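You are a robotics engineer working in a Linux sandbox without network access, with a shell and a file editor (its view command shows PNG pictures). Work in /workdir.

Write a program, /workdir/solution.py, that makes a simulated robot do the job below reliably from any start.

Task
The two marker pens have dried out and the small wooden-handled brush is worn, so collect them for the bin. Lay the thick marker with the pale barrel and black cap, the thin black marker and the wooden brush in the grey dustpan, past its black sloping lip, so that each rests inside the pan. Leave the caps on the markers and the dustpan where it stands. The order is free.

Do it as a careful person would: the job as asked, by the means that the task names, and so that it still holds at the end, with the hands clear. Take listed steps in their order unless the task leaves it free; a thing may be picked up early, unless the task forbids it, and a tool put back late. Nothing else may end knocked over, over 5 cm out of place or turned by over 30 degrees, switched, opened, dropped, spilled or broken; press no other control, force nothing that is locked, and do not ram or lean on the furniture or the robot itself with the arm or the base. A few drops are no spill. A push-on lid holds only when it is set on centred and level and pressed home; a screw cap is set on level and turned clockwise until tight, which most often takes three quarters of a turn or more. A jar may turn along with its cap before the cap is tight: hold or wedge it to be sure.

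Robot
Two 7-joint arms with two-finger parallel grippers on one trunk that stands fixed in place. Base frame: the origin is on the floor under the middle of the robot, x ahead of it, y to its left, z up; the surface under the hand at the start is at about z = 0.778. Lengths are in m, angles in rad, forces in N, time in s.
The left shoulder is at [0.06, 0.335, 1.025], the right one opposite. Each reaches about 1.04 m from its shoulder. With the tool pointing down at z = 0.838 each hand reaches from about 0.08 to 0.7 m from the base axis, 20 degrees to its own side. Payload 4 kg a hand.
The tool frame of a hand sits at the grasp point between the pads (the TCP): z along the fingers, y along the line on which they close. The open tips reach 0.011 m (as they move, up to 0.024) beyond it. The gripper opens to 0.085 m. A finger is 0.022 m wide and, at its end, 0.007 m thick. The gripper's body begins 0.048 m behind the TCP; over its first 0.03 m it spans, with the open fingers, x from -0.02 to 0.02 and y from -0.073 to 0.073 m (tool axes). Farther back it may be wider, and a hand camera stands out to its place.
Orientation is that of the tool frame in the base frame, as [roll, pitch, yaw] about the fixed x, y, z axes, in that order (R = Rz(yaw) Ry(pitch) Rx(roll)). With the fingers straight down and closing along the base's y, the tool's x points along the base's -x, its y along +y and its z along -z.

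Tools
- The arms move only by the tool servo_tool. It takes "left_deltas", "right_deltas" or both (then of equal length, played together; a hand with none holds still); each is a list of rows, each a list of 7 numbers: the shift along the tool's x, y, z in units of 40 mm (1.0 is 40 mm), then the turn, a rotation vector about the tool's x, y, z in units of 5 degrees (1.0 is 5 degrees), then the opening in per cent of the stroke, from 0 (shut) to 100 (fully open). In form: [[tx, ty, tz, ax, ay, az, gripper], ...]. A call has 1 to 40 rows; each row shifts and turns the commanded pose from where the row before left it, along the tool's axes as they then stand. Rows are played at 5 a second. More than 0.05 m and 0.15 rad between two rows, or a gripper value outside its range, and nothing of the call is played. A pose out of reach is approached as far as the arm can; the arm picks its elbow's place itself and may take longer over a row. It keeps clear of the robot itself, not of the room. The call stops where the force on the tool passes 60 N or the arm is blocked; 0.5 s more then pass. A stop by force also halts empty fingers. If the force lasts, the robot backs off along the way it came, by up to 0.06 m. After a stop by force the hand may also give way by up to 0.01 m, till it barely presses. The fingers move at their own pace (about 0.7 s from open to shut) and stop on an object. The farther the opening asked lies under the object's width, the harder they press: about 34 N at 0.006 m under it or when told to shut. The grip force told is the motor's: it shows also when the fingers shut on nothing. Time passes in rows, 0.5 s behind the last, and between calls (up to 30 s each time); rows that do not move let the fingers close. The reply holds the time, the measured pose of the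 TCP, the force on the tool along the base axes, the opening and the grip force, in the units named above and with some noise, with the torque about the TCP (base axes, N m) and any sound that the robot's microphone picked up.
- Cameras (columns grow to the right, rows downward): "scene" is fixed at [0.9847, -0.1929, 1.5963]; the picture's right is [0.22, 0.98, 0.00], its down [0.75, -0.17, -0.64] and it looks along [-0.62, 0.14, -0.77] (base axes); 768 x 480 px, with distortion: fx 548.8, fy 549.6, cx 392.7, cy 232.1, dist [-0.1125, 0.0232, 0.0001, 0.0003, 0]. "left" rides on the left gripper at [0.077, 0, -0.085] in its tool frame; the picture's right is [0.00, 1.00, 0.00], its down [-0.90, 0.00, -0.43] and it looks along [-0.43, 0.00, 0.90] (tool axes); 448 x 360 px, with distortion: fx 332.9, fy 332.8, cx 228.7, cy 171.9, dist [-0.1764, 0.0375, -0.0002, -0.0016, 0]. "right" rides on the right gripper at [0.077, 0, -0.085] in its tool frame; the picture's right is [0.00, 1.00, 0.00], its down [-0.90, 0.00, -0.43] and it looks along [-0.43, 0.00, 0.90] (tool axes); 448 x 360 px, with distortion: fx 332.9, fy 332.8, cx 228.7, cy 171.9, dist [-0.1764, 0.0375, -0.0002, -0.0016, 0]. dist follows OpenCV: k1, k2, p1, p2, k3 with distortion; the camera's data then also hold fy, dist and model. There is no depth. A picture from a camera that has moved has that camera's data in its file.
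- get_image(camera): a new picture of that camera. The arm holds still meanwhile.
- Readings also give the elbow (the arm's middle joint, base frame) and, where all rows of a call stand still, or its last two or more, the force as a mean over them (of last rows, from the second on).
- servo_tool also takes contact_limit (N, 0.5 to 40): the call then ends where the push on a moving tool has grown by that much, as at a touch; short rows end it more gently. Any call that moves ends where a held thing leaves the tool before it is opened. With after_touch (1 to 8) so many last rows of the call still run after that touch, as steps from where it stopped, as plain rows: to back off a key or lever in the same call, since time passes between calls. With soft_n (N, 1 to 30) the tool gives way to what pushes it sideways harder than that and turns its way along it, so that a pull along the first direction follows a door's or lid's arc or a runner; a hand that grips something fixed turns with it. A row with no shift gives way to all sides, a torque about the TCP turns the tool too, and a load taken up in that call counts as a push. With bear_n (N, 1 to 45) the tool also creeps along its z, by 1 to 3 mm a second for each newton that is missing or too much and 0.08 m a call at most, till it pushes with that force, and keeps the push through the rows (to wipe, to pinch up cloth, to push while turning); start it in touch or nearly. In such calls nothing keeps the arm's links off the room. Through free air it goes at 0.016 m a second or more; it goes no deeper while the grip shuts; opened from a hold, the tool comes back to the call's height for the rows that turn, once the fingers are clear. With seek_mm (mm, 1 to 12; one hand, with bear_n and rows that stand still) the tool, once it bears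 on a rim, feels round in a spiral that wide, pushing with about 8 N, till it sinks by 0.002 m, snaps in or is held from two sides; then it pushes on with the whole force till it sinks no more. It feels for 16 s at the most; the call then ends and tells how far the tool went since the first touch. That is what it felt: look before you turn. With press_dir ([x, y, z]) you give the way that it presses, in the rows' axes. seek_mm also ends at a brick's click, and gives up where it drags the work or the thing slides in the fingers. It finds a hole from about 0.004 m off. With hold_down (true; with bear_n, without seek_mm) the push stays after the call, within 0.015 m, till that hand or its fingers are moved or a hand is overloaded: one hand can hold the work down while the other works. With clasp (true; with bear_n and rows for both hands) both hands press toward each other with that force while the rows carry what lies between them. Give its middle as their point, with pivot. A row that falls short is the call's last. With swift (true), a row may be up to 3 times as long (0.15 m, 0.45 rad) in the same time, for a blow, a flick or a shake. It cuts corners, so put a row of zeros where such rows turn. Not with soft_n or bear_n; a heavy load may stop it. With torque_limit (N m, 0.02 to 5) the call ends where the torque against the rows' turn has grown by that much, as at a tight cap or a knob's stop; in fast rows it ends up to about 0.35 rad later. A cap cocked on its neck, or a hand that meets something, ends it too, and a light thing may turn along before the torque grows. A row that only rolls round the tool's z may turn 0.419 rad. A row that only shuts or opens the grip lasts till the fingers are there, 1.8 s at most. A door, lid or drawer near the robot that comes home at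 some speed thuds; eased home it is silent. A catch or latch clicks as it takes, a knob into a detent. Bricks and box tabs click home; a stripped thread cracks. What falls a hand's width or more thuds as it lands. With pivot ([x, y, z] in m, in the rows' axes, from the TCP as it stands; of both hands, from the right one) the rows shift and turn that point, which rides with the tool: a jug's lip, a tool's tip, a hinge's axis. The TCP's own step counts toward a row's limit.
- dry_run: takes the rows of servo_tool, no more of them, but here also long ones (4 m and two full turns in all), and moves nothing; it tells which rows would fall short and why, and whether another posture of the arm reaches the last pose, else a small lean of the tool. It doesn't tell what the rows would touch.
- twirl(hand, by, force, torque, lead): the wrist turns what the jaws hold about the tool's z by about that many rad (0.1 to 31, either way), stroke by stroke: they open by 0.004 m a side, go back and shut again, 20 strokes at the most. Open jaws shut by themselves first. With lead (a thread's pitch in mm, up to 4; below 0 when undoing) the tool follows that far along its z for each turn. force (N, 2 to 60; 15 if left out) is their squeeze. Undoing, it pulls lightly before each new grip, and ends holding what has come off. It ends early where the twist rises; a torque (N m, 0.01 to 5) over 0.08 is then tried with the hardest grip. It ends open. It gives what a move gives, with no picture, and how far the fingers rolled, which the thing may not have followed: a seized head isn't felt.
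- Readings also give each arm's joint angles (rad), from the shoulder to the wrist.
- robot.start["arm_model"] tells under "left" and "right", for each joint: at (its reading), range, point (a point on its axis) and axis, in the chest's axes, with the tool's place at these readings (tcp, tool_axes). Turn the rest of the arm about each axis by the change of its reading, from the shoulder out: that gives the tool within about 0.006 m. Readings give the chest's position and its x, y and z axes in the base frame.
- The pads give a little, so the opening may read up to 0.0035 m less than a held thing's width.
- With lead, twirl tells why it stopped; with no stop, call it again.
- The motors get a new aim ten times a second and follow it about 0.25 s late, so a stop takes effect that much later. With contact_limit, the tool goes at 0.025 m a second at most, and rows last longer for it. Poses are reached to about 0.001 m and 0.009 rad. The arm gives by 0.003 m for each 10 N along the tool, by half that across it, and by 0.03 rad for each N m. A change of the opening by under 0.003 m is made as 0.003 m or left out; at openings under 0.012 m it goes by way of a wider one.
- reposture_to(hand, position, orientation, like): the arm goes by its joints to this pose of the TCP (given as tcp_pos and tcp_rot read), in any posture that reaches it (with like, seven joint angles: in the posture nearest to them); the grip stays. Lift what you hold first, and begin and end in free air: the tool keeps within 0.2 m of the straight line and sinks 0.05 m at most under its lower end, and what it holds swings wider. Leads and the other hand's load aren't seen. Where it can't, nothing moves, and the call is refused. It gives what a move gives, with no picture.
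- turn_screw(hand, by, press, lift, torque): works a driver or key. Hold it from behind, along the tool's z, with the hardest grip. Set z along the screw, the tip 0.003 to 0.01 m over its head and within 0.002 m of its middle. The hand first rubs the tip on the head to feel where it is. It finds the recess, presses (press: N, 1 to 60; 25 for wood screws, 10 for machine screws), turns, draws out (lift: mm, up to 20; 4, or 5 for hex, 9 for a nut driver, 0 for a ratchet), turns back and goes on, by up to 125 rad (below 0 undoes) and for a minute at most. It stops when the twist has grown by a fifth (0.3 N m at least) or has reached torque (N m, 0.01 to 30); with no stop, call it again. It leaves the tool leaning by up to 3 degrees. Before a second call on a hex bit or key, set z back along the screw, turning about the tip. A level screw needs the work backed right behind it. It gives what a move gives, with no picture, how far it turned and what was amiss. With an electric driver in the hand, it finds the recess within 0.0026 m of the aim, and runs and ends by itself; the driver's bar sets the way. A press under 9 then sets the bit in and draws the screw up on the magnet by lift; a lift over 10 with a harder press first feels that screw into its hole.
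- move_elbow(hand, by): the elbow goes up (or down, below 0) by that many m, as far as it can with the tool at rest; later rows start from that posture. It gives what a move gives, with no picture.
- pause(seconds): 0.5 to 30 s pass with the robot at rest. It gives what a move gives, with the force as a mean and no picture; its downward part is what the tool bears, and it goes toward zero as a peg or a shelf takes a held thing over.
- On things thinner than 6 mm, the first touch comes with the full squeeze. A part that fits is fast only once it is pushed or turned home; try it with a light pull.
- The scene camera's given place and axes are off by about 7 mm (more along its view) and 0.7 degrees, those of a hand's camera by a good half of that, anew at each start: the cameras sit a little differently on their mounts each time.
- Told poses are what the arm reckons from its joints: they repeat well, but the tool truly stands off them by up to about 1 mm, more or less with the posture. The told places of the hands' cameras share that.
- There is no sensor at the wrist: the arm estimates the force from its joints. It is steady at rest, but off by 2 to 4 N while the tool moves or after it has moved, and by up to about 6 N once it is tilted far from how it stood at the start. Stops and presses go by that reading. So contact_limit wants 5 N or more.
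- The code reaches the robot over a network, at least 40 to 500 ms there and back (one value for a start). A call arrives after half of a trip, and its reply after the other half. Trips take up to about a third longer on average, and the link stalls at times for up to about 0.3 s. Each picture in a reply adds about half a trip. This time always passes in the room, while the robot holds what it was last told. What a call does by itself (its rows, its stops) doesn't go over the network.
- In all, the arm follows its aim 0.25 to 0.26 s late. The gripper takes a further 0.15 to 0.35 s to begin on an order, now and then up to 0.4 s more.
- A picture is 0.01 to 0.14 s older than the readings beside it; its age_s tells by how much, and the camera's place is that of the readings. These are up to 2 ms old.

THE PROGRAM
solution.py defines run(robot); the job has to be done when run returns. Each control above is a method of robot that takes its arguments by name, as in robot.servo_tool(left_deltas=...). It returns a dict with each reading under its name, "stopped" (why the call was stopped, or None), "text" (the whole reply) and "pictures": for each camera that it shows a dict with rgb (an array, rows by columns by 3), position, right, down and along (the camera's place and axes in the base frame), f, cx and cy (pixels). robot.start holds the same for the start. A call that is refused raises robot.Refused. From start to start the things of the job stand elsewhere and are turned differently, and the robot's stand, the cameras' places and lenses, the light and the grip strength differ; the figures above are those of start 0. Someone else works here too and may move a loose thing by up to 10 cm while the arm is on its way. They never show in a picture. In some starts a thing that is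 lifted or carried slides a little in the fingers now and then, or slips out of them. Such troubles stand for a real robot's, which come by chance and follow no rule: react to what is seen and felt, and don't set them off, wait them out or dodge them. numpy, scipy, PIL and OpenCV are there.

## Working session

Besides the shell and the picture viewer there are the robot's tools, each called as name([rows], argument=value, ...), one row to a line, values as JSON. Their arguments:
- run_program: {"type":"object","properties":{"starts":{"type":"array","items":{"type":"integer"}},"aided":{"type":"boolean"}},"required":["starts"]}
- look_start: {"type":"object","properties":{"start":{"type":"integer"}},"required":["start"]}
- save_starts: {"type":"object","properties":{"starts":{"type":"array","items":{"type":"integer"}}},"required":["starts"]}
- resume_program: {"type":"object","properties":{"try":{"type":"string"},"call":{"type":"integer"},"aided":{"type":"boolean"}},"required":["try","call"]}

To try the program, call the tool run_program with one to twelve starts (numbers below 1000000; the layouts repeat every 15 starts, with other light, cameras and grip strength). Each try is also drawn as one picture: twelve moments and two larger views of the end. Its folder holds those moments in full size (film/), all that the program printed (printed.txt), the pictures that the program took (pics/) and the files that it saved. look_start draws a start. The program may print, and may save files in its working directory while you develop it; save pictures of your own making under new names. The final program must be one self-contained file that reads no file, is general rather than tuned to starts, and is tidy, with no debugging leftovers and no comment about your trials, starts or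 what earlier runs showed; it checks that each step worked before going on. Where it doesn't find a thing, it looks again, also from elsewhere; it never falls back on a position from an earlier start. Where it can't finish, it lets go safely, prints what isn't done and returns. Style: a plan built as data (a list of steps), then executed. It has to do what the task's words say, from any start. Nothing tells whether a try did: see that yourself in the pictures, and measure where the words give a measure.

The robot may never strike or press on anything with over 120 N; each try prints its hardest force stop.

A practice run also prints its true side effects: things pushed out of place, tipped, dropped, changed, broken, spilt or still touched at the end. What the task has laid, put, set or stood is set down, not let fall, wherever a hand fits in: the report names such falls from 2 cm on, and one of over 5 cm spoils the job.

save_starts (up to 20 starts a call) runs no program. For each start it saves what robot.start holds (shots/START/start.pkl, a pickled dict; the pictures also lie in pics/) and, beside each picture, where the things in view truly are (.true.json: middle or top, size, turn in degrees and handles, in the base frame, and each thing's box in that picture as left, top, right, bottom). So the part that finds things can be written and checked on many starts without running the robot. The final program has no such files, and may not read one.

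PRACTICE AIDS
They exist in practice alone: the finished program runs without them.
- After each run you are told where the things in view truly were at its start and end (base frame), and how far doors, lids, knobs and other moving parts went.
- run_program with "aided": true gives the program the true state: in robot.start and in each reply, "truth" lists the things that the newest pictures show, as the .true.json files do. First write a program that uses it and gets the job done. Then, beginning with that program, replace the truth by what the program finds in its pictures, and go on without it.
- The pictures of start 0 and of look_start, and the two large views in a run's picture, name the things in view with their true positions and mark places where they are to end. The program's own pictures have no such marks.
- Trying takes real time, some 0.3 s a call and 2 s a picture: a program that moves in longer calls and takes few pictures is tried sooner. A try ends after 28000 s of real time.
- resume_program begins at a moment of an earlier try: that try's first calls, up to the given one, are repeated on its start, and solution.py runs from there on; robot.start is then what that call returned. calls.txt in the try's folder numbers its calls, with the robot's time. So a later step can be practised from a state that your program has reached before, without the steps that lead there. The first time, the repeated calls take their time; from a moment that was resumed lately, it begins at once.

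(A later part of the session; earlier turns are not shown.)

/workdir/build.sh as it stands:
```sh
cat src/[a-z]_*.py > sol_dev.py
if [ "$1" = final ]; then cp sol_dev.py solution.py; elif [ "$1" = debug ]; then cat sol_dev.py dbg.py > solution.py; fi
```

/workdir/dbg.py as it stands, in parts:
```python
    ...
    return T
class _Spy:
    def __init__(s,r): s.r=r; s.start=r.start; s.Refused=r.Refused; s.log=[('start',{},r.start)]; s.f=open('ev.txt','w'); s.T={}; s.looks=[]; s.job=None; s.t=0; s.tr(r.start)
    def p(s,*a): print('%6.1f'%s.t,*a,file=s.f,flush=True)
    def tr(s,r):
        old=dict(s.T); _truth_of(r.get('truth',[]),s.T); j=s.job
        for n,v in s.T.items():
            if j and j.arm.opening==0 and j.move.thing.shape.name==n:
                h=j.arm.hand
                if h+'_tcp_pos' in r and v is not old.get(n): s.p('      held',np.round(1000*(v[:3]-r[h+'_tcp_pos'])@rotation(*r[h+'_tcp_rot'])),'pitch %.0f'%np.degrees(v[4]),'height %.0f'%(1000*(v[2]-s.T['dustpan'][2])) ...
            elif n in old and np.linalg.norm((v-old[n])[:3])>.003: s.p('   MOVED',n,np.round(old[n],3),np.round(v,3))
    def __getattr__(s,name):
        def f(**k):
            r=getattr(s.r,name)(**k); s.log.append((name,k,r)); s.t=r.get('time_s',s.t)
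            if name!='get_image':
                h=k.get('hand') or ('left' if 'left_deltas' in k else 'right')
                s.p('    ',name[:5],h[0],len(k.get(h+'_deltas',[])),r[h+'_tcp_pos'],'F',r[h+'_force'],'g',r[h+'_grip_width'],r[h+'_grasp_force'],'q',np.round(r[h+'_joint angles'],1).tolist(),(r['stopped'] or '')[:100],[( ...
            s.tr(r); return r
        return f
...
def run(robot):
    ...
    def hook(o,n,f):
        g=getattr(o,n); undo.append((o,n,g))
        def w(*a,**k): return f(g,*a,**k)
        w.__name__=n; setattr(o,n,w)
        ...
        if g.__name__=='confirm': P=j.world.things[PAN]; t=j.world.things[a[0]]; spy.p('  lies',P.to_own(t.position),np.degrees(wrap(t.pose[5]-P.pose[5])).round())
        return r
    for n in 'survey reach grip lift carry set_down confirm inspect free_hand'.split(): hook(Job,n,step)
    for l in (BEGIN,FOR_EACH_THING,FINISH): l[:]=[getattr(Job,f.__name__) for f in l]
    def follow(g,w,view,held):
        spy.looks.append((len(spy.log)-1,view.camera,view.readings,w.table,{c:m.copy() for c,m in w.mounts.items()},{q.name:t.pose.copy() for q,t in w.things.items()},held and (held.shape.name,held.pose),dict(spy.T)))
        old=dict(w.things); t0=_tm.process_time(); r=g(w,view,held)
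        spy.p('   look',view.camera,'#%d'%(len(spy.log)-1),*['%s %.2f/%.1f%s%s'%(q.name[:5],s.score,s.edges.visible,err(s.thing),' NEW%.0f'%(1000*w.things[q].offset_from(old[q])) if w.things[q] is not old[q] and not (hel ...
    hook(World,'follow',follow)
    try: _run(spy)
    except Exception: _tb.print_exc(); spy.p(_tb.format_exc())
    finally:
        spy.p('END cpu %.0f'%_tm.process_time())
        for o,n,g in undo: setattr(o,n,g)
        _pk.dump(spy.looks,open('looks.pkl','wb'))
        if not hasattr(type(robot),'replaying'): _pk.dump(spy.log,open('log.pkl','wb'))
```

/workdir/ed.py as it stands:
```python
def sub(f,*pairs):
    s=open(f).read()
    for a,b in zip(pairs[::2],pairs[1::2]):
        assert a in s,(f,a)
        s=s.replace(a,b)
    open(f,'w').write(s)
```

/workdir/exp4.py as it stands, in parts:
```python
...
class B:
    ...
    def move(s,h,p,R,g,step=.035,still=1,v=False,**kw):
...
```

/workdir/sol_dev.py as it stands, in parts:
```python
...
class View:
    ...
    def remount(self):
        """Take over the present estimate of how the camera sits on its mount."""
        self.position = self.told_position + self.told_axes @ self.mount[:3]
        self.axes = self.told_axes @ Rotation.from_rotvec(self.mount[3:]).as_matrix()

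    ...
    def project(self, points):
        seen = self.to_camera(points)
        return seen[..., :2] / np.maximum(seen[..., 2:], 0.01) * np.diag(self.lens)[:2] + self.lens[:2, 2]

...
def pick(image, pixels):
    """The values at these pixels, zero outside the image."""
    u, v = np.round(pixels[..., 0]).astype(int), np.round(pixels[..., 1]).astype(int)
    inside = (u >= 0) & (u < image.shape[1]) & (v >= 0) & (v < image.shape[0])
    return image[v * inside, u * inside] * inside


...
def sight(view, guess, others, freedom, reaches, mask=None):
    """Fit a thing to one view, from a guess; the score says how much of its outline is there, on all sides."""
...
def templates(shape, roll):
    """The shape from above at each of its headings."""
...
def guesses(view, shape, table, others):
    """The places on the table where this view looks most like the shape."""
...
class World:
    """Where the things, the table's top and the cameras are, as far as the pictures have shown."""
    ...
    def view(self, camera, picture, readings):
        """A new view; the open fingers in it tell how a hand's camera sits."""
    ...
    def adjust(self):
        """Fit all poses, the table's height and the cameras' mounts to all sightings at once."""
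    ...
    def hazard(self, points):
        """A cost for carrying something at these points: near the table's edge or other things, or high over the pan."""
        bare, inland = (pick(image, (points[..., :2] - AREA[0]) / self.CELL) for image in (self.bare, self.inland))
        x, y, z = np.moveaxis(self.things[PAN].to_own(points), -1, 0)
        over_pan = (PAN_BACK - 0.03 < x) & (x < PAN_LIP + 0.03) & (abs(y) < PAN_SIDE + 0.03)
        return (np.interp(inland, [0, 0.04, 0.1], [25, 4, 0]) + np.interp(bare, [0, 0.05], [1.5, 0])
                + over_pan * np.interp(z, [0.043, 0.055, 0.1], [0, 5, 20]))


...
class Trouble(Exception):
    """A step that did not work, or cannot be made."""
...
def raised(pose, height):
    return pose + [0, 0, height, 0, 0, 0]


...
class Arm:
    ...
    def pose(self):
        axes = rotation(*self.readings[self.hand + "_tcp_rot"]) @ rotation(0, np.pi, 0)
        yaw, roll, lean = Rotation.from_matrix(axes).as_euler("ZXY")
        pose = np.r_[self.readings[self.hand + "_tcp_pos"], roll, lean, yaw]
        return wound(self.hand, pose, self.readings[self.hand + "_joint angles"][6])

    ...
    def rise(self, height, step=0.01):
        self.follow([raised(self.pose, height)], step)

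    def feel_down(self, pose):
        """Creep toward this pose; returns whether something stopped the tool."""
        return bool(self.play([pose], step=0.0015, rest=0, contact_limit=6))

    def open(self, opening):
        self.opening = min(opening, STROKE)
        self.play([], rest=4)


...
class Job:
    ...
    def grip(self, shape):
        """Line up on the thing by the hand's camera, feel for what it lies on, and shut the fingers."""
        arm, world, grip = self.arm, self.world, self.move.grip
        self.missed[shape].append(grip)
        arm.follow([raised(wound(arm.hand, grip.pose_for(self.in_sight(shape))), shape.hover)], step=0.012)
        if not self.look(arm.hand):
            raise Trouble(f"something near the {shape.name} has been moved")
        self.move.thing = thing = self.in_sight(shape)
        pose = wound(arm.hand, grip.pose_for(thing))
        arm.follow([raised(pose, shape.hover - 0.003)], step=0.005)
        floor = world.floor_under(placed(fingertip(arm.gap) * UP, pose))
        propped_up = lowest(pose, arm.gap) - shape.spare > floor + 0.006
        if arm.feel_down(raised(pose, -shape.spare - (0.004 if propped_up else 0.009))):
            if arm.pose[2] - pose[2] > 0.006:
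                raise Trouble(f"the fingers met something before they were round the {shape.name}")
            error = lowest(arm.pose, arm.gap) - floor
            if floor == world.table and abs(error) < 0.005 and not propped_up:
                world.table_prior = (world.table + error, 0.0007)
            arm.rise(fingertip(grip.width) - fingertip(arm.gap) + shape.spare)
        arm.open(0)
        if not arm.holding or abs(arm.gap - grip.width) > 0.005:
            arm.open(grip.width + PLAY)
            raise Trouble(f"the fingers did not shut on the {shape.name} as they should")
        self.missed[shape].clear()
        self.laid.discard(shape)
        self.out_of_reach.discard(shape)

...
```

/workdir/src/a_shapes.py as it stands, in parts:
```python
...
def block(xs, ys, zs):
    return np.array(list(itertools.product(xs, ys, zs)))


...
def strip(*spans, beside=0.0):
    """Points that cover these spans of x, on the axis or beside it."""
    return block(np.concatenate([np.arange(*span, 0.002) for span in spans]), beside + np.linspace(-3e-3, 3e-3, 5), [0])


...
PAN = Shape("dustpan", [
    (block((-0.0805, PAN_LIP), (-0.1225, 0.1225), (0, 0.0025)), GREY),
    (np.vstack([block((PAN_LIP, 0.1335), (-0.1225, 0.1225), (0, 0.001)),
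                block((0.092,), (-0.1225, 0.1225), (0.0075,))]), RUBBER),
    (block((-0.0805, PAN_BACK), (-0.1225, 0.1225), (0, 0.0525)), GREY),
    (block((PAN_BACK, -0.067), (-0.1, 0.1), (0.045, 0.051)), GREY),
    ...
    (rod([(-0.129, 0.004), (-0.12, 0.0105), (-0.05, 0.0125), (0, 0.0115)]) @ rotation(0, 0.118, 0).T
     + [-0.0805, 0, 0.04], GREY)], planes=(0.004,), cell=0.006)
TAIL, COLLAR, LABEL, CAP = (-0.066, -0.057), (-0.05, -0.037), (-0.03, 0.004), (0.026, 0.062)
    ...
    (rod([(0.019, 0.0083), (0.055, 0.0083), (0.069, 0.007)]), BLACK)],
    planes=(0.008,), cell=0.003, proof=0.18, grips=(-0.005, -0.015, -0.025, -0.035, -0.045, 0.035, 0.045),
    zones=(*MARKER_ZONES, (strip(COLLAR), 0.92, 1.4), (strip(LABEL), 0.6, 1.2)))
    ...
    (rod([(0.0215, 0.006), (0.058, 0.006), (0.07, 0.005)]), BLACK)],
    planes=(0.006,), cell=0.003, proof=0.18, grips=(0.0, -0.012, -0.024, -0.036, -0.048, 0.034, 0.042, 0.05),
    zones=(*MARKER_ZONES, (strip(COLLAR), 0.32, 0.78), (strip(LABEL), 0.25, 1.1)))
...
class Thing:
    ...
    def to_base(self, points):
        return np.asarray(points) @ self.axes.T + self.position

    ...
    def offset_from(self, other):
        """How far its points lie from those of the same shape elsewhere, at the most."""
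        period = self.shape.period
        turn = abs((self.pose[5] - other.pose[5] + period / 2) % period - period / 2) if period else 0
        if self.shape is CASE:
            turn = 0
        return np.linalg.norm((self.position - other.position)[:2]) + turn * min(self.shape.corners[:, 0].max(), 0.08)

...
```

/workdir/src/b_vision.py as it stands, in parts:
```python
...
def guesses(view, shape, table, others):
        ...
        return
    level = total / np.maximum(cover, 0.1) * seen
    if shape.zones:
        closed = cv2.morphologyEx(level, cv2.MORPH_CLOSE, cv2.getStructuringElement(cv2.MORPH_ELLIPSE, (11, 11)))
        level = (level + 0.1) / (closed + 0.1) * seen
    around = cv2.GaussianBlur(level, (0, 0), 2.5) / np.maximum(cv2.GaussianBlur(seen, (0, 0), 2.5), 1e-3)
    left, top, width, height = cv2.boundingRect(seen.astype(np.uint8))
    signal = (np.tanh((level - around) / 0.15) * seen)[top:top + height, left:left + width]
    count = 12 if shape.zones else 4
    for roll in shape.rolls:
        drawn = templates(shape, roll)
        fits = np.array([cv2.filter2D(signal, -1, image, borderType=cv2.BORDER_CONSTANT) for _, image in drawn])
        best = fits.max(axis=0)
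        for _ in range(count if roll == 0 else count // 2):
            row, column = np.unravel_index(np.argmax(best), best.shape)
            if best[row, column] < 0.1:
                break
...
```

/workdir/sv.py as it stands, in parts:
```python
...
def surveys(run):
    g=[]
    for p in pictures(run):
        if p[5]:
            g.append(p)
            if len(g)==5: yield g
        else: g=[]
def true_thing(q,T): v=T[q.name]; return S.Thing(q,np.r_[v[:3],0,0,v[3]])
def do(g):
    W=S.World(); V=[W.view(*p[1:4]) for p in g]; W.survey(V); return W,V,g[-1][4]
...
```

View /workdir/v/a.png

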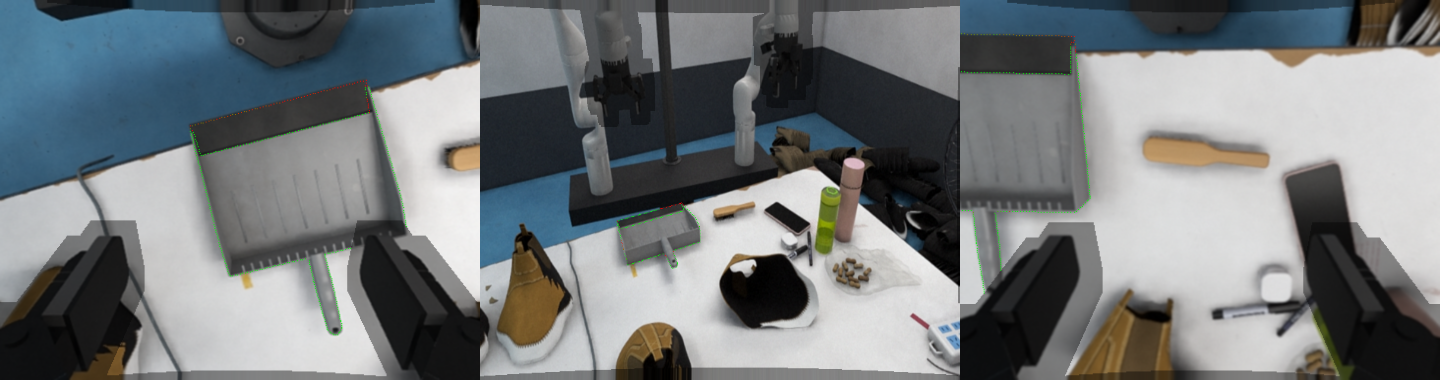

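```bash
cd /workdir && sh build.sh && cat > t11.py <<'E'
from sv import *
from multiprocessing import Pool
VAR=[((.004,),.006,(1,0,0)),((.004,),.006,(1,-1.2,0)),((.015,),.008,(1,-1.2,0)),((.02,),.011,(1,-1.2,0)),((.004,.035),.009,(1,-1.2,0)),((.02,),.014,(1,-1.2,0))]
def one(run):
    cv2.setNumThreads(1); g=next(surveys(run)); W=S.World(); V=[W.view(*p[1:4]) for p in g]; W.adjust(); tt=true_thing(S.PAN,g[-1][4]); out=[]
    for S.PAN.planes,S.PAN.cell,S.PAN.key in VAR:
        S.templates.cache_clear(); o=''
        for v in V[1:4]:
            v.remount(); ss=[S.sight(v,q,[],S.UNSURE,S.WIDE) for q in S.guesses(v,S.PAN,W.table,[])]
            k=[i for i,s in enumerate(ss) if s.evidence>.05 and s.thing.offset_from(tt)<.045]; o+=str(k[0]) if k else '-'
        out.append(o)
    return run,*out
if __name__=='__main__':
    for r in Pool(2).map(one,[r[5:] for r in sorted(glob.glob('runs/0[01][819]*'))],1): print(*r)
E
python3 t11.py 2>&1 | tail -22 | cut -c1-200
```

```text
008_start0 00- 00- 00- 00- 00- 00-
008_start1 00- 00- 00- 00- 00- 00-
008_start8 -0- 000 000 000 000 000
009_start102 00- 00- 00- 00- 01- 00-
009_start103 00- 00- 00- 00- 00- 00-
009_start104 00- 00- 00- 00- 00- 00-
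009_start107 000 000 000 000 002 003
009_start108 02- 0-- 00- 00- 00- 00-
009_start109 00- 00- 00- 00- 00- 00-
009_start110 000 001 000 00- 01- 01-
009_start111 001 001 000 010 011 010
011_start102 00- 00- 00- 00- 01- 00-
011_start105 00- 00- 00- 00- 0-- 00-
011_start106 00- 00- 00- 00- 00- 00-
011_start107 00- 00- 00- 00- 00- 00-
011_start108 02- 0-- 00- 00- 00- 00-
011_start109 00- 00- 00- 00- 00- 00-
011_start112 00- 00- 00- 00- 00- 00-
011_start113 --- 2-- 020 020 0-0 0-0
```

```bash
cd /workdir && python3 - <<'E'
from ed import sub
sub('src/a_shapes.py','planes=(0.004,), cell=0.006)','planes=(0.015,), cell=0.008, key=(1, -1.2, 0))')
sub('src/b_vision.py','count = 12 if shape.zones else 4','count = 12 if shape.zones else 6')
E
rm v/w_011_start113.pkl; sh build.sh; time python3 t6.py 2>&1 | tail -14 | cut -c1-200
```

```text
011_start105 | r pan n31 h53/45 t2.4+0.1 | l pan n30 h54/45 t0.6+0.3 | r pan n23 h48/46 t1.0+0.1
011_start106 | l pan n22 h40/40 t0.7+0.3 | l pan n26 h48/44 t0.5+0.2 | l pan n15 h35/35 t0.6+0.1
011_start107 | l pan n24 h50/41 t0.7+0.3 | l pan n31 h49/40 t0.5+0.4 | l pan n13 h44/44 t0.6+0.1
011_start108 | l pan n23 h50/40 t0.6+0.3 | l pan n30 h52/35 t0.5+0.4 | l pan n12 h35/35 t0.6+0.1
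011_start109 | l pan n24 h82/79 t0.7+0.3 | l pan n32 h78/78 t0.5+0.5 | r pan n39 h36/36 t2.5+0.2
009_start110 | l pan n27 h51/51 t0.7+0.2 | l pan n36 h54/43 t0.5+0.4 | l pan n22 h48/42 t0.7+0.2
009_start111 | l pan n21 h54/44 t0.7+0.3 | l pan n28 h52/36 t0.5+0.2 | l pan n17 h36/36 t0.7+0.2
011_start112 | l pan n22 h84/84 t0.8+0.3 | l pan n42 h65/43 t0.5+0.2 | r pan n38 h121/44 t2.0+0.1
011_start113 | l pan n24 h82/81 t0.7+0.1 | l pan n30 h80/80 t0.5+0.3 | l pan n18 h63/63 t0.6+0.1
011_start102 | r pan n46 h57/45 t1.5+0.3 | l pan n31 h86/79 t0.5+0.5 | r pan n38 h73/44 t2.3+0.2
009_start103 | l pan n23 h50/44 t0.7+0.3 | l pan n30 h49/35 t0.5+0.4 | l pan n17 h35/35 t0.6+0.1
009_start104 | l pan n24 h79/79 t0.7+0.3 | l pan n29 h81/78 t0.5+0.4 | r pan n36 h105/35 t2.6+0.1
real	0m28.347s
user	0m51.721s
sys	0m0.941s
```

View /workdir/v/a.png

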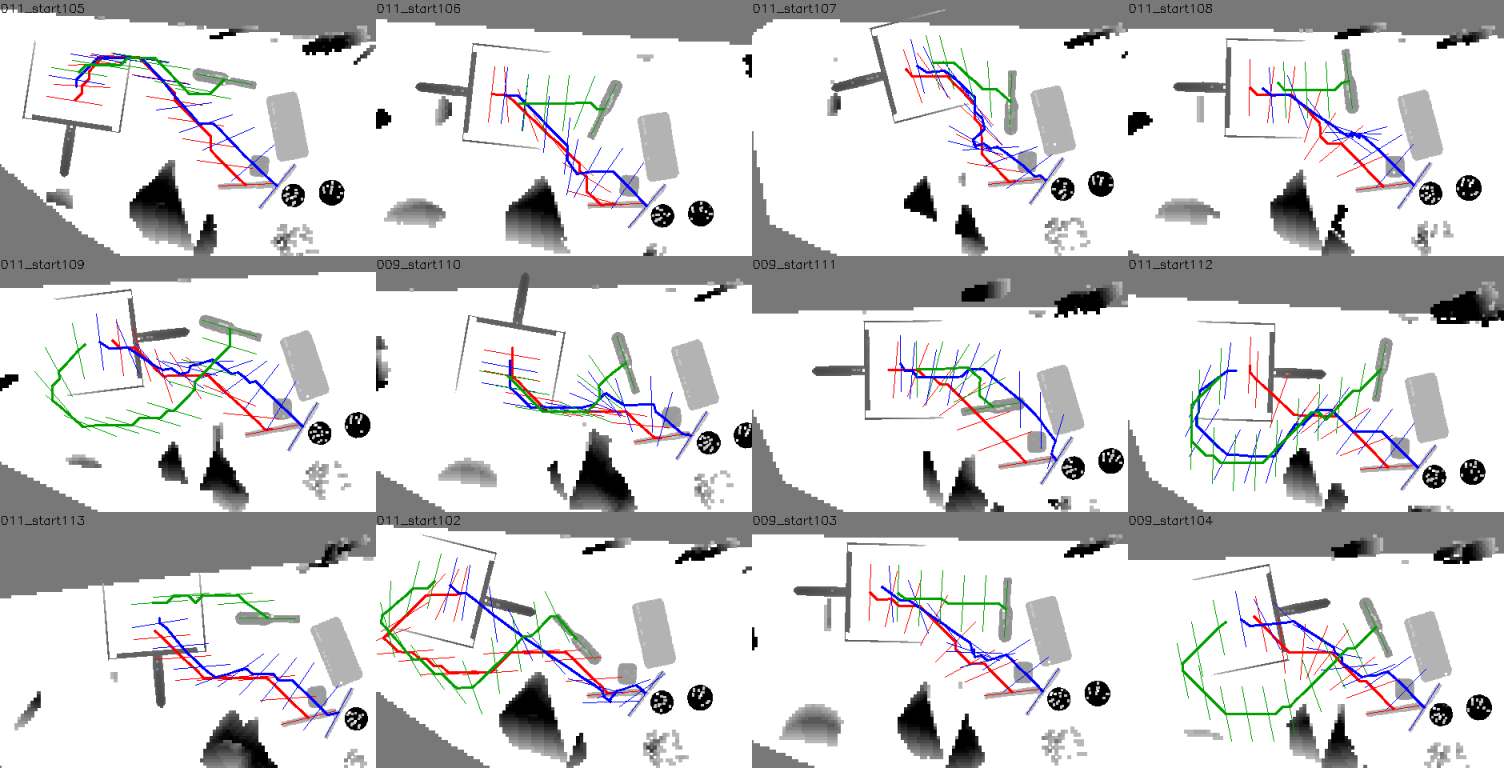

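```bash
cd /workdir && python3 - <<'E'
from ed import sub
sub('src/c_world.py','[0.043, 0.055, 0.1], [0, 5, 20]','[0.043, 0.055, 0.1], [0, 3, 5]')
sub('src/a_shapes.py','grips=(-0.005, -0.015, -0.025, -0.035, -0.045, 0.035, 0.045)','grips=(-0.005, -0.015, -0.025, -0.035, -0.045, 0.035, 0.045, -0.058, 0.058)',
'grips=(0.0, -0.012, -0.024, -0.036, -0.048, 0.034, 0.042, 0.05)','grips=(0.0, -0.012, -0.024, -0.036, -0.048, 0.034, 0.046, -0.058, 0.058)')
sub('src/f_job.py','''        if arm.feel_down(raised(pose, -shape.spare - (0.004 if propped_up else 0.009))):
            if arm.pose[2] - pose[2] > 0.006:
                raise Trouble(f"the fingers met something before they were round the {shape.name}")
''','''        deepest = raised(pose, -shape.spare - (0.004 if propped_up else 0.009))
        if arm.feel_down(deepest):
            if arm.pose[2] - pose[2] > 0.007:
                raise Trouble(f"the fingers met something before they were round the {shape.name}")
            if abs(grip.roll) > 0.15:  # the lower finger rises as it shuts
                arm.open(grip.width + 0.005)
                arm.rise(0.002)
                arm.feel_down(deepest)
''')
sub('dbg.py','''            r=getattr(s.r,name)(**k); s.log''','''            j=s.job; cut=False
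            if DROPS and name=='servo_tool' and s.count is not None and j.arm.holding:
                key=j.arm.hand+'_deltas'; rows=k[key]
                if s.count<len(rows):
                    rows=[list(q) for q in (rows+[[0]*7]*4)[:s.count+3]]
                    for q in rows[s.count:]: q[6]=float(100*(j.arm.gap+.008)/.085)
                    s.r.servo_tool(**{key:rows}); k={key:[[0]*6+[rows[-1][6]]]*3}; cut=True; s.count=None; j.arm.opening=j.arm.gap+.008
                else: s.count-=len(rows)
            r=getattr(s.r,name)(**k)
            if cut: r['stopped']='TEST DROP'
            s.log''',
's.t=0; s.tr','s.t=0; s.count=None; s.drops=Counter(); s.rng=np.random.default_rng(SEED+int(1e4*r.start["left_tcp_pos"][0])); s.tr',
'class _Spy','DROPS=0; SEED=0\nclass _Spy',
'''    hook(World,'follow',follow)
''','''    hook(World,'follow',follow)
    def way_to(g,j,goal):
        w=g(j,goal); spy.count=None
        if j.arm.holding and spy.drops[j.move.thing.shape]<DROPS and len(w)>6:
            spy.drops[j.move.thing.shape]+=1; spy.count=int(spy.rng.integers(max(0,len(w)-20) if spy.rng.random()<.6 else 0,len(w)-3))
        return w
    hook(Job,'way_to',way_to)
''')
E
cat > build.sh <<'E'
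cat src/[a-z]_*.py > sol_dev.py
if [ "$1" = final ]; then cp sol_dev.py solution.py; elif [ "$1" = debug ]; then sed "s/^DROPS=0; SEED=0/DROPS=${2:-0}; SEED=${3:-0}/" dbg.py | cat sol_dev.py - > solution.py; fi
E
sh build.sh; python3 t6.py 2>&1 | tail -14 | cut -c1-200
cat > t12.py <<'E'
from sv import *
np.set_printoptions(precision=2,suppress=True,linewidth=220)
for run,q in (('011_start107',S.THICK),('009_start108',S.THIN)):
    W,V,T=do(list(surveys(run))[1]); t=true_thing(q,T); P=W.things[S.PAN]
    for v in V[1:4]:
        at=lambda pts,th:np.median([S.pick(v.colour[...,c],v.project(th.to_base(pts))) for c in range(3)],axis=1)
        print(v.camera,'lip',at(S.block(np.linspace(.1,.125,5),np.linspace(-.1,.1,20),[.005]),P),'floor',at(S.block(np.linspace(0,.07,5),np.linspace(-.08,.08,20),[.003]),P),'label',at(S.strip((-.05,.005)),t),'cap',at(S.strip(S.CAP),t))
        for span in ((.035,.055),) if q is S.THICK else ((-.066,-.058),(-.052,-.04)): print('   ',np.array([at(S.block(np.linspace(*span,9),[y],[0]),t)[0] for y in np.arange(-.014,.0141,.0015)]))
E
python3 t12.py 2>&1 | tail -22 | cut -c1-200
```

```text
011_start105 | r pan n31 h53/45 t2.6+0.2 | l pan n30 h54/45 t1.0+0.3 | r pan n23 h48/46 t1.0+0.1
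011_start106 | l pan n22 h40/40 t0.8+0.3 | l pan n26 h48/42 t0.6+0.2 | l pan n30 h39/39 t0.7+0.3
011_start107 | l pan n23 h50/44 t0.9+0.3 | l pan n30 h49/47 t0.6+0.4 | l pan n13 h44/44 t0.7+0.1
011_start108 | l pan n23 h50/40 t0.7+0.3 | l pan n30 h51/40 t0.6+0.4 | l pan n12 h35/35 t0.6+0.1
011_start109 | l pan n24 h80/80 t0.8+0.3 | l pan n33 h79/79 t0.6+0.5 | r pan n39 h36/36 t2.5+0.2
009_start110 | l pan n27 h51/51 t0.8+0.2 | l pan n26 h71/50 t0.6+0.4 | l pan n23 h45/45 t0.7+0.3
009_start111 | l pan n21 h54/48 t0.8+0.3 | l pan n28 h53/36 t0.5+0.2 | l pan n17 h36/36 t0.7+0.2
011_start112 | l pan n22 h84/84 t0.9+0.3 | l pan n31 h78/78 t0.5+0.2 | r pan n25 h92/83 t2.0+0.1
011_start113 | l pan n24 h80/80 t0.8+0.2 | l pan n31 h83/80 t0.6+0.3 | l pan n18 h72/71 t0.7+0.1
011_start102 | r pan n26 h88/84 t1.6+0.3 | l pan n36 h80/79 t0.6+0.5 | r pan n38 h73/42 t2.4+0.2
009_start103 | l pan n23 h50/44 t0.9+0.4 | l pan n30 h49/35 t0.6+0.4 | l pan n17 h35/35 t0.7+0.1
009_start104 | l pan n22 h80/80 t0.8+0.3 | l pan n29 h79/78 t0.6+0.4 | r pan n23 h83/80 t2.6+0.1
right lip [ 0.26  0.   -0.  ] floor [ 0.65 -0.   -0.  ] label [ 0.76 -0.05 -0.01] cap [ 0.28 -0.   -0.  ]
    [0.2  0.19 0.2  0.17 0.13 0.14 0.15 0.22 0.34 0.44 0.28 0.17 0.16 0.24 0.29 0.5  0.84 0.89 0.92]
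scene lip [ 0.25 -0.   -0.  ] floor [ 0.61 -0.01  0.  ] label [ 0.52 -0.07 -0.01] cap [ 0.27 -0.01 -0.  ]
    [0.12 0.1  0.09 0.1  0.11 0.16 0.18 0.21 0.23 0.29 0.36 0.33 0.23 0.22 0.27 0.71 0.92 0.94 0.95]
left lip [0.22 0.   0.  ] floor [ 0.53 -0.02  0.  ] label [ 0.83 -0.06 -0.01] cap [ 0.27 -0.   -0.  ]
    [0.23 0.23 0.22 0.19 0.15 0.15 0.21 0.33 0.33 0.31 0.25 0.18 0.14 0.16 0.17 0.18 0.19 0.2  0.21]
right lip [ 0.27 -0.01 -0.  ] floor [ 0.64 -0.01 -0.  ] label [ 0.41 -0.09 -0.04] cap [ 0.24 -0.02 -0.01]
    [0.27 0.25 0.25 0.24 0.23 0.22 0.2  0.15 0.16 0.24 0.29 0.26 0.19 0.21 0.25 0.25 0.25 0.26 0.26]
    [0.26 0.25 0.24 0.23 0.23 0.23 0.24 0.25 0.31 0.44 0.54 0.38 0.29 0.27 0.25 0.24 0.24 0.25 0.25]
scene lip [ 0.25 -0.01 -0.  ] floor [ 0.58 -0.02  0.  ] label [ 0.35 -0.11 -0.04] cap [ 0.25 -0.04 -0.  ]
    [0.25 0.24 0.23 0.24 0.24 0.22 0.21 0.18 0.17 0.21 0.2  0.19 0.17 0.22 0.25 0.26 0.26 0.26 0.27]
    [0.24 0.23 0.22 0.22 0.21 0.21 0.22 0.23 0.29 0.36 0.37 0.34 0.31 0.28 0.26 0.25 0.25 0.25 0.25]
left lip [ 0.25 -0.01 -0.  ] floor [ 0.53 -0.02  0.  ] label [ 0.37 -0.1  -0.05] cap [ 0.3  -0.02 -0.01]
    [0.25 0.25 0.25 0.25 0.25 0.25 0.21 0.2  0.22 0.2  0.18 0.14 0.08 0.12 0.17 0.19 0.2  0.23 0.24]
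    [0.25 0.25 0.25 0.24 0.24 0.25 0.27 0.3  0.32 0.38 0.43 0.35 0.24 0.24 0.21 0.18 0.18 0.2  0.21]
```

```bash
cd /workdir && ls && wc -l src/*.py && cat build.sh && cat src/a_shapes.py
```

```text
build.sh
cal.py
cal9.pkl
cr.py
dbg.py
dev.py
ed.py
ev.sh
exp4.py
exp_head.py
feat.pkl
lk.py
m1.py
mont.py
mp.py
pics
replay.py
runs
shots
sm.sh
sol_dev.py
solution.py
src
src_bak1
start0
sv.py
t1.py
t10.py
t11.py
t12.py
t2.py
t2b.py
t3.py
t4.py
t5.py
t6.py
t7.py
t8.py
t9.py
v
  229 src/a_shapes.py
  318 src/b_vision.py
  209 src/c_world.py
  315 src/d_planning.py
   74 src/e_arm.py
  273 src/f_job.py
 1418 total
cat src/[a-z]_*.py > sol_dev.py
if [ "$1" = final ]; then cp sol_dev.py solution.py; elif [ "$1" = debug ]; then sed "s/^DROPS=0; SEED=0/DROPS=${2:-0}; SEED=${3:-0}/" dbg.py | cat sol_dev.py - > solution.py; fi
"""Lay the thick marker, the thin marker and the wooden brush in the dustpan.

The things are found by fitting simple solid models to the edges in the pictures; the same fit
corrects the cameras' mounts and gives the table's height. Grips, places and ways are chosen for
their clearance from everything seen. The plan's steps are listed at the end of the file.
"""
import itertools
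from collections import Counter
from dataclasses import dataclass, field, replace
from functools import cached_property, lru_cache

import cv2
import numpy as np
from scipy.ndimage import grey_erosion
from scipy.spatial import ConvexHull
from scipy.spatial.transform import Rotation

UP = np.array([0.0, 0.0, 1.0])


def wrap(angle):
    return (angle + np.pi) % (2 * np.pi) - np.pi


def heading(yaw):
    return np.array([np.cos(yaw), np.sin(yaw), 0.0])


def rotation(roll, pitch, yaw):
    (cr, cp, cy), (sr, sp, sy) = np.cos([roll, pitch, yaw]), np.sin([roll, pitch, yaw])
    return np.array([[cy * cp, cy * sp * sr - sy * cr, cy * sp * cr + sy * sr],
                     [sy * cp, sy * sp * sr + cy * cr, sy * sp * cr - cy * sr],
                     [-sp, cp * sr, cp * cr]])


# ---------------------------------------------------------------- what the things look like

# Colours are kept as lightness, warmth and greenness, relative to the white of the table.
OPPONENT = np.array([[1 / 3, 1 / 3, 1 / 3], [1, 0, -1], [-0.5, 1, -0.5]], np.float32)
TABLE, WHITE, BLACK, PALE, GREY, RUBBER, WOOD, GREEN, PINK = np.array(
    [[0.82, 0, 0], [0.99, 0, 0], [0.19, 0, 0], [0.72, -0.02, 0], [0.45, 0, 0], [0.22, 0, 0],
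     [0.58, 0.31, 0.01], [0.43, 0.25, 0.18], [0.54, 0.15, -0.06]])


def block(xs, ys, zs):
    return np.array(list(itertools.product(xs, ys, zs)))


def slab(outline, zs):
    """A prism whose outline is given as (x, half width) pairs."""
    return np.array([(x, side * y, z) for x, y in outline for side in (-1, 1) for z in zs])


def rod(stations):
    """A round body along x, given as (x, radius) pairs."""
    turns = np.linspace(0, 2 * np.pi, 16, endpoint=False)
    return np.array([(x, r * np.cos(a), r * np.sin(a)) for x, r in stations for a in turns])


def tile(half_x, half_y, corner, zs):
    """A prism whose outline is a rectangle with round corners."""
    return slab([(end * (half_x - corner + corner * np.cos(a)), half_y - corner + corner * np.sin(a))
                 for end in (-1, 1) for a in np.linspace(0, np.pi / 2, 4)], zs)


def strip(*spans, beside=0.0):
    """Points that cover these spans of x, on the axis or beside it."""
    return block(np.concatenate([np.arange(*span, 0.002) for span in spans]), beside + np.linspace(-3e-3, 3e-3, 5), [0])


@dataclass(eq=False, repr=False)
class Shape:
    """A kind of thing: convex parts as (corners, colour), and how it is searched for and held."""
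    name: str
    parts: list
    planes: tuple = ()         # heights over the table at which its outline is searched for
    cell: float = 0.0          # the search's grid
    period: float = 2 * np.pi  # the turn after which it looks the same
    key: tuple = (1, 0, 0)     # the mix of colour channels in which it stands out
    proof: float = 0.1         # the evidence that it takes to be found
    rolls: tuple = (0.0,)      # the ways it can lie
    zones: tuple = ()          # (points, least, most): how much lighter than its black they look, as a logarithm
    grips: tuple = ()          # places along it for the fingers, the best first
    hover: float = 0.025       # how far over the grip the hand takes its last look
    spare: float = 0.0006      # how far the fingertips stay over its underside

    @cached_property
    def corners(self):
        return np.vstack([corners for corners, _ in self.parts])

    @cached_property
    def skin(self):
        """Points about 4 mm apart all over the surface."""
        points = []
        for corners, _ in self.parts:
            for a, b, c in corners[ConvexHull(corners).simplices]:
                u, v = np.meshgrid(*(np.linspace(0, 1, int(np.linalg.norm(e - a) / 0.003) + 2) for e in (b, c)))
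                inside = u + v <= 1.0001
                points.append(a + np.outer(u[inside], b - a) + np.outer(v[inside], c - a))
        points = np.vstack(points)
        return points[np.unique(np.round(points / 0.004), axis=0, return_index=True)[1]]

    def rest_height(self, roll):
        return -(self.corners @ rotation(roll, 0, 0)[2]).min()


# The pan's x runs from the handle to the lip; its origin lies under the middle of its floor.
PAN_BACK, PAN_LIP, PAN_SIDE, PAN_FLOOR = -0.078, 0.089, 0.12, 0.0035
PAN_WALL = [(-0.0805, 0), (-0.0805, 0.0525), (-0.028, 0.0525), (0.126, 0.006), (0.126, 0)]
PAN = Shape("dustpan", [
    (block((-0.0805, PAN_LIP), (-0.1225, 0.1225), (0, 0.0025)), GREY),
    (np.vstack([block((PAN_LIP, 0.1335), (-0.1225, 0.1225), (0, 0.001)),
                block((0.092,), (-0.1225, 0.1225), (0.0075,))]), RUBBER),
    (block((-0.0805, PAN_BACK), (-0.1225, 0.1225), (0, 0.0525)), GREY),
    (block((PAN_BACK, -0.067), (-0.1, 0.1), (0.045, 0.051)), GREY),
    *[(np.array([(x, side * y, z) for x, z in PAN_WALL for y in (PAN_SIDE, 0.1225)]), GREY) for side in (-1, 1)],
    (rod([(-0.129, 0.004), (-0.12, 0.0105), (-0.05, 0.0125), (0, 0.0115)]) @ rotation(0, 0.118, 0).T
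     + [-0.0805, 0, 0.04], GREY)], planes=(0.015,), cell=0.008, key=(1, -1.2, 0))
TAIL, COLLAR, LABEL, CAP = (-0.066, -0.057), (-0.05, -0.037), (-0.03, 0.004), (0.026, 0.062)
MARKER_ZONES = ((strip(TAIL), -1, 0.8), (strip(CAP), -1, 0.33), (strip((-0.083, -0.075), (0.076, 0.084)), 0.45, 2),
                *[(strip((-0.065, 0.065), beside=y), 0.48, 2) for y in (-0.014, 0.014)])
THICK = Shape("thick marker", [
    (rod([(-0.0695, 0.0062), (-0.051, 0.007)]), BLACK),
    (rod([(-0.051, 0.0069), (0.019, 0.0069)]), PALE),
    (rod([(0.019, 0.0083), (0.055, 0.0083), (0.069, 0.007)]), BLACK)],
    planes=(0.008,), cell=0.003, proof=0.18, grips=(-0.005, -0.015, -0.025, -0.035, -0.045, 0.035, 0.045, -0.058, 0.058),
    zones=(*MARKER_ZONES, (strip(COLLAR), 0.92, 1.4), (strip(LABEL), 0.6, 1.2)))
THIN = Shape("thin marker", [
    (rod([(-0.07, 0.0046), (0.0215, 0.005)]), BLACK),
    (rod([(0.0215, 0.006), (0.058, 0.006), (0.07, 0.005)]), BLACK)],
    planes=(0.006,), cell=0.003, proof=0.18, grips=(0.0, -0.012, -0.024, -0.036, -0.048, 0.034, 0.046, -0.058, 0.058),
    zones=(*MARKER_ZONES, (strip(COLLAR), 0.32, 0.78), (strip(LABEL), 0.25, 1.1)))
BRUSH = Shape("brush", [
    (slab([(-0.08, 0.007), (-0.077, 0.0095), (-0.016, 0.0078)], (0.0045, 0.013)), WOOD),
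    (slab([(-0.016, 0.0078), (0.004, 0.0157), (0.068, 0.0157), (0.076, 0.0115), (0.08, 0.004)],
          (0.0045, 0.013)), WOOD),
    (block((0.006, 0.072), (-0.0125, 0.0125), (-0.014, 0.0045)), BLACK)],
    planes=(0.02,), cell=0.004, key=(0, 1, 0), rolls=(0.0, np.pi, np.pi / 2, -np.pi / 2),
    grips=(0.018, 0.03, 0.005, 0.045, 0.06), hover=0.038, spare=0.003)
PHONE = Shape("phone", [(tile(0.083, 0.0395, 0.011, (0, 0.0095)), TABLE),
                        (tile(0.08, 0.0372, 0.009, (0.009, 0.0102)), BLACK)], planes=(0.009,), cell=0.005, period=np.pi)
CASE = Shape("earbud case", [(tile(0.026, 0.023, 0.0115, (0, 0.018)), TABLE),
                             (tile(0.0245, 0.0215, 0.0115, (0.018, 0.0223)), WHITE)],
             planes=(0.02,), cell=0.003, period=np.pi, key=(3, 0, 0))
BOTTLE = Shape("bottle", [(rod([(0, 0.028), (0.179, 0.0287)])[:, ::-1], GREEN)],
               planes=(0.01, 0.05, 0.09, 0.13, 0.17), cell=0.007, period=0, key=(0, 0, 2))
FLASK = Shape("flask", [(rod([(0, 0.0315), (0.231, 0.0315)])[:, ::-1], PINK)],
              planes=(0.01, 0.06, 0.11, 0.16, 0.22), cell=0.007, period=0, key=(0, 0.3, -4))
WANTED = (THICK, THIN, BRUSH)
TALL = (BOTTLE, FLASK)
LOOKALIKES = ((PAN,), (BOTTLE,), (FLASK,), (PHONE,), (CASE,), (BRUSH,), (THICK, THIN))


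@dataclass(eq=False)
class Thing:
    """A shape at one place: its pose is x, y, z, roll, pitch, yaw."""
    shape: Shape
    pose: np.ndarray
    sightings: list = field(default_factory=list)

    @property
    def position(self):
        return self.pose[:3]

    @property
    def axes(self):
        return rotation(*self.pose[3:])

    @property
    def rest_height(self):
        return self.shape.rest_height(self.pose[3])

    def to_base(self, points):
        return np.asarray(points) @ self.axes.T + self.position

    def to_own(self, points):
        return (points - self.position) @ self.axes

    def offset_from(self, other):
        """How far its points lie from those of the same shape elsewhere, at the most."""
        period = self.shape.period
        turn = abs((self.pose[5] - other.pose[5] + period / 2) % period - period / 2) if period else 0
        if self.shape is CASE:
            turn = 0
        return np.linalg.norm((self.position - other.position)[:2]) + turn * min(self.shape.corners[:, 0].max(), 0.08)

    def lies_along(self, other):
        """Whether it would take up the same room as another long thing."""
        return (abs(other.to_own(self.to_base([[-0.03, 0, 0], [0.03, 0, 0]])))[:, :2] < [0.11, 0.006]).all()


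def thing_at(shape, position, axes):
    return Thing(shape, np.r_[position, Rotation.from_matrix(axes).as_euler("xyz")])


# ---------------------------------------------------------------- the shape of a hand

STROKE = 0.085
WRIST_LENGTH, UPPER_ARM, FOREARM = 0.3095, 0.421, 0.3143


def fingertip(gap):
    """How far the fingers reach beyond the TCP; they swing on links as they open."""
    return 0.0242 - 0.0575 + np.sqrt(0.0575 ** 2 - (gap / 2 - 0.005) ** 2)


def hand_boxes(gap):
    """The hand as x, y and z ranges in tool axes, each mirrored in y. The first two are the finger."""
    y, z = gap / 2, fingertip(gap)
    return np.array([
        [(-0.011, 0.011), (y, y + 0.007), (z - 0.0375, z)],
        [(-0.008, 0.008), (y, y + 0.0135), (z - 0.04, z - 0.005)],
        [(-0.014, 0.014), (y, y + 0.031), (z - 0.055, z - 0.039)],
        [(-0.02, 0.02), (0, y / 2 + 0.053), (z - 0.075, z - 0.053)],
        [(-0.02, 0.02), (0, 0.067 + 0.14 * y), (-0.104, z - 0.072)],
        [(-0.055, -0.03), (0, 0.017), (-0.122, -0.085)],
        [(0.03, 0.098), (0, 0.014), (-0.127, -0.083)],
        [(0.03, 0.073), (0, 0.047), (-0.167, -0.14)]])


def mirrored(boxes):
    return [block(xs, side * ys, zs) for xs, ys, zs in boxes for side in (-1, 1)]


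def finger_shapes(gap):
    """The two pads, and the links behind them, as the hand's own camera sees them."""
    pad = tile(0.019, 0.011, 0.005, (gap / 2, gap / 2 + 0.0065))[:, [1, 2, 0]] + [0, 0, fingertip(gap) - 0.019]
    return (Shape("pads", [(pad * [1, side, 1], BLACK) for side in (-1, 1)]),
            Shape("links", [(corners, BLACK) for corners in mirrored(hand_boxes(gap)[1:3])]))
```

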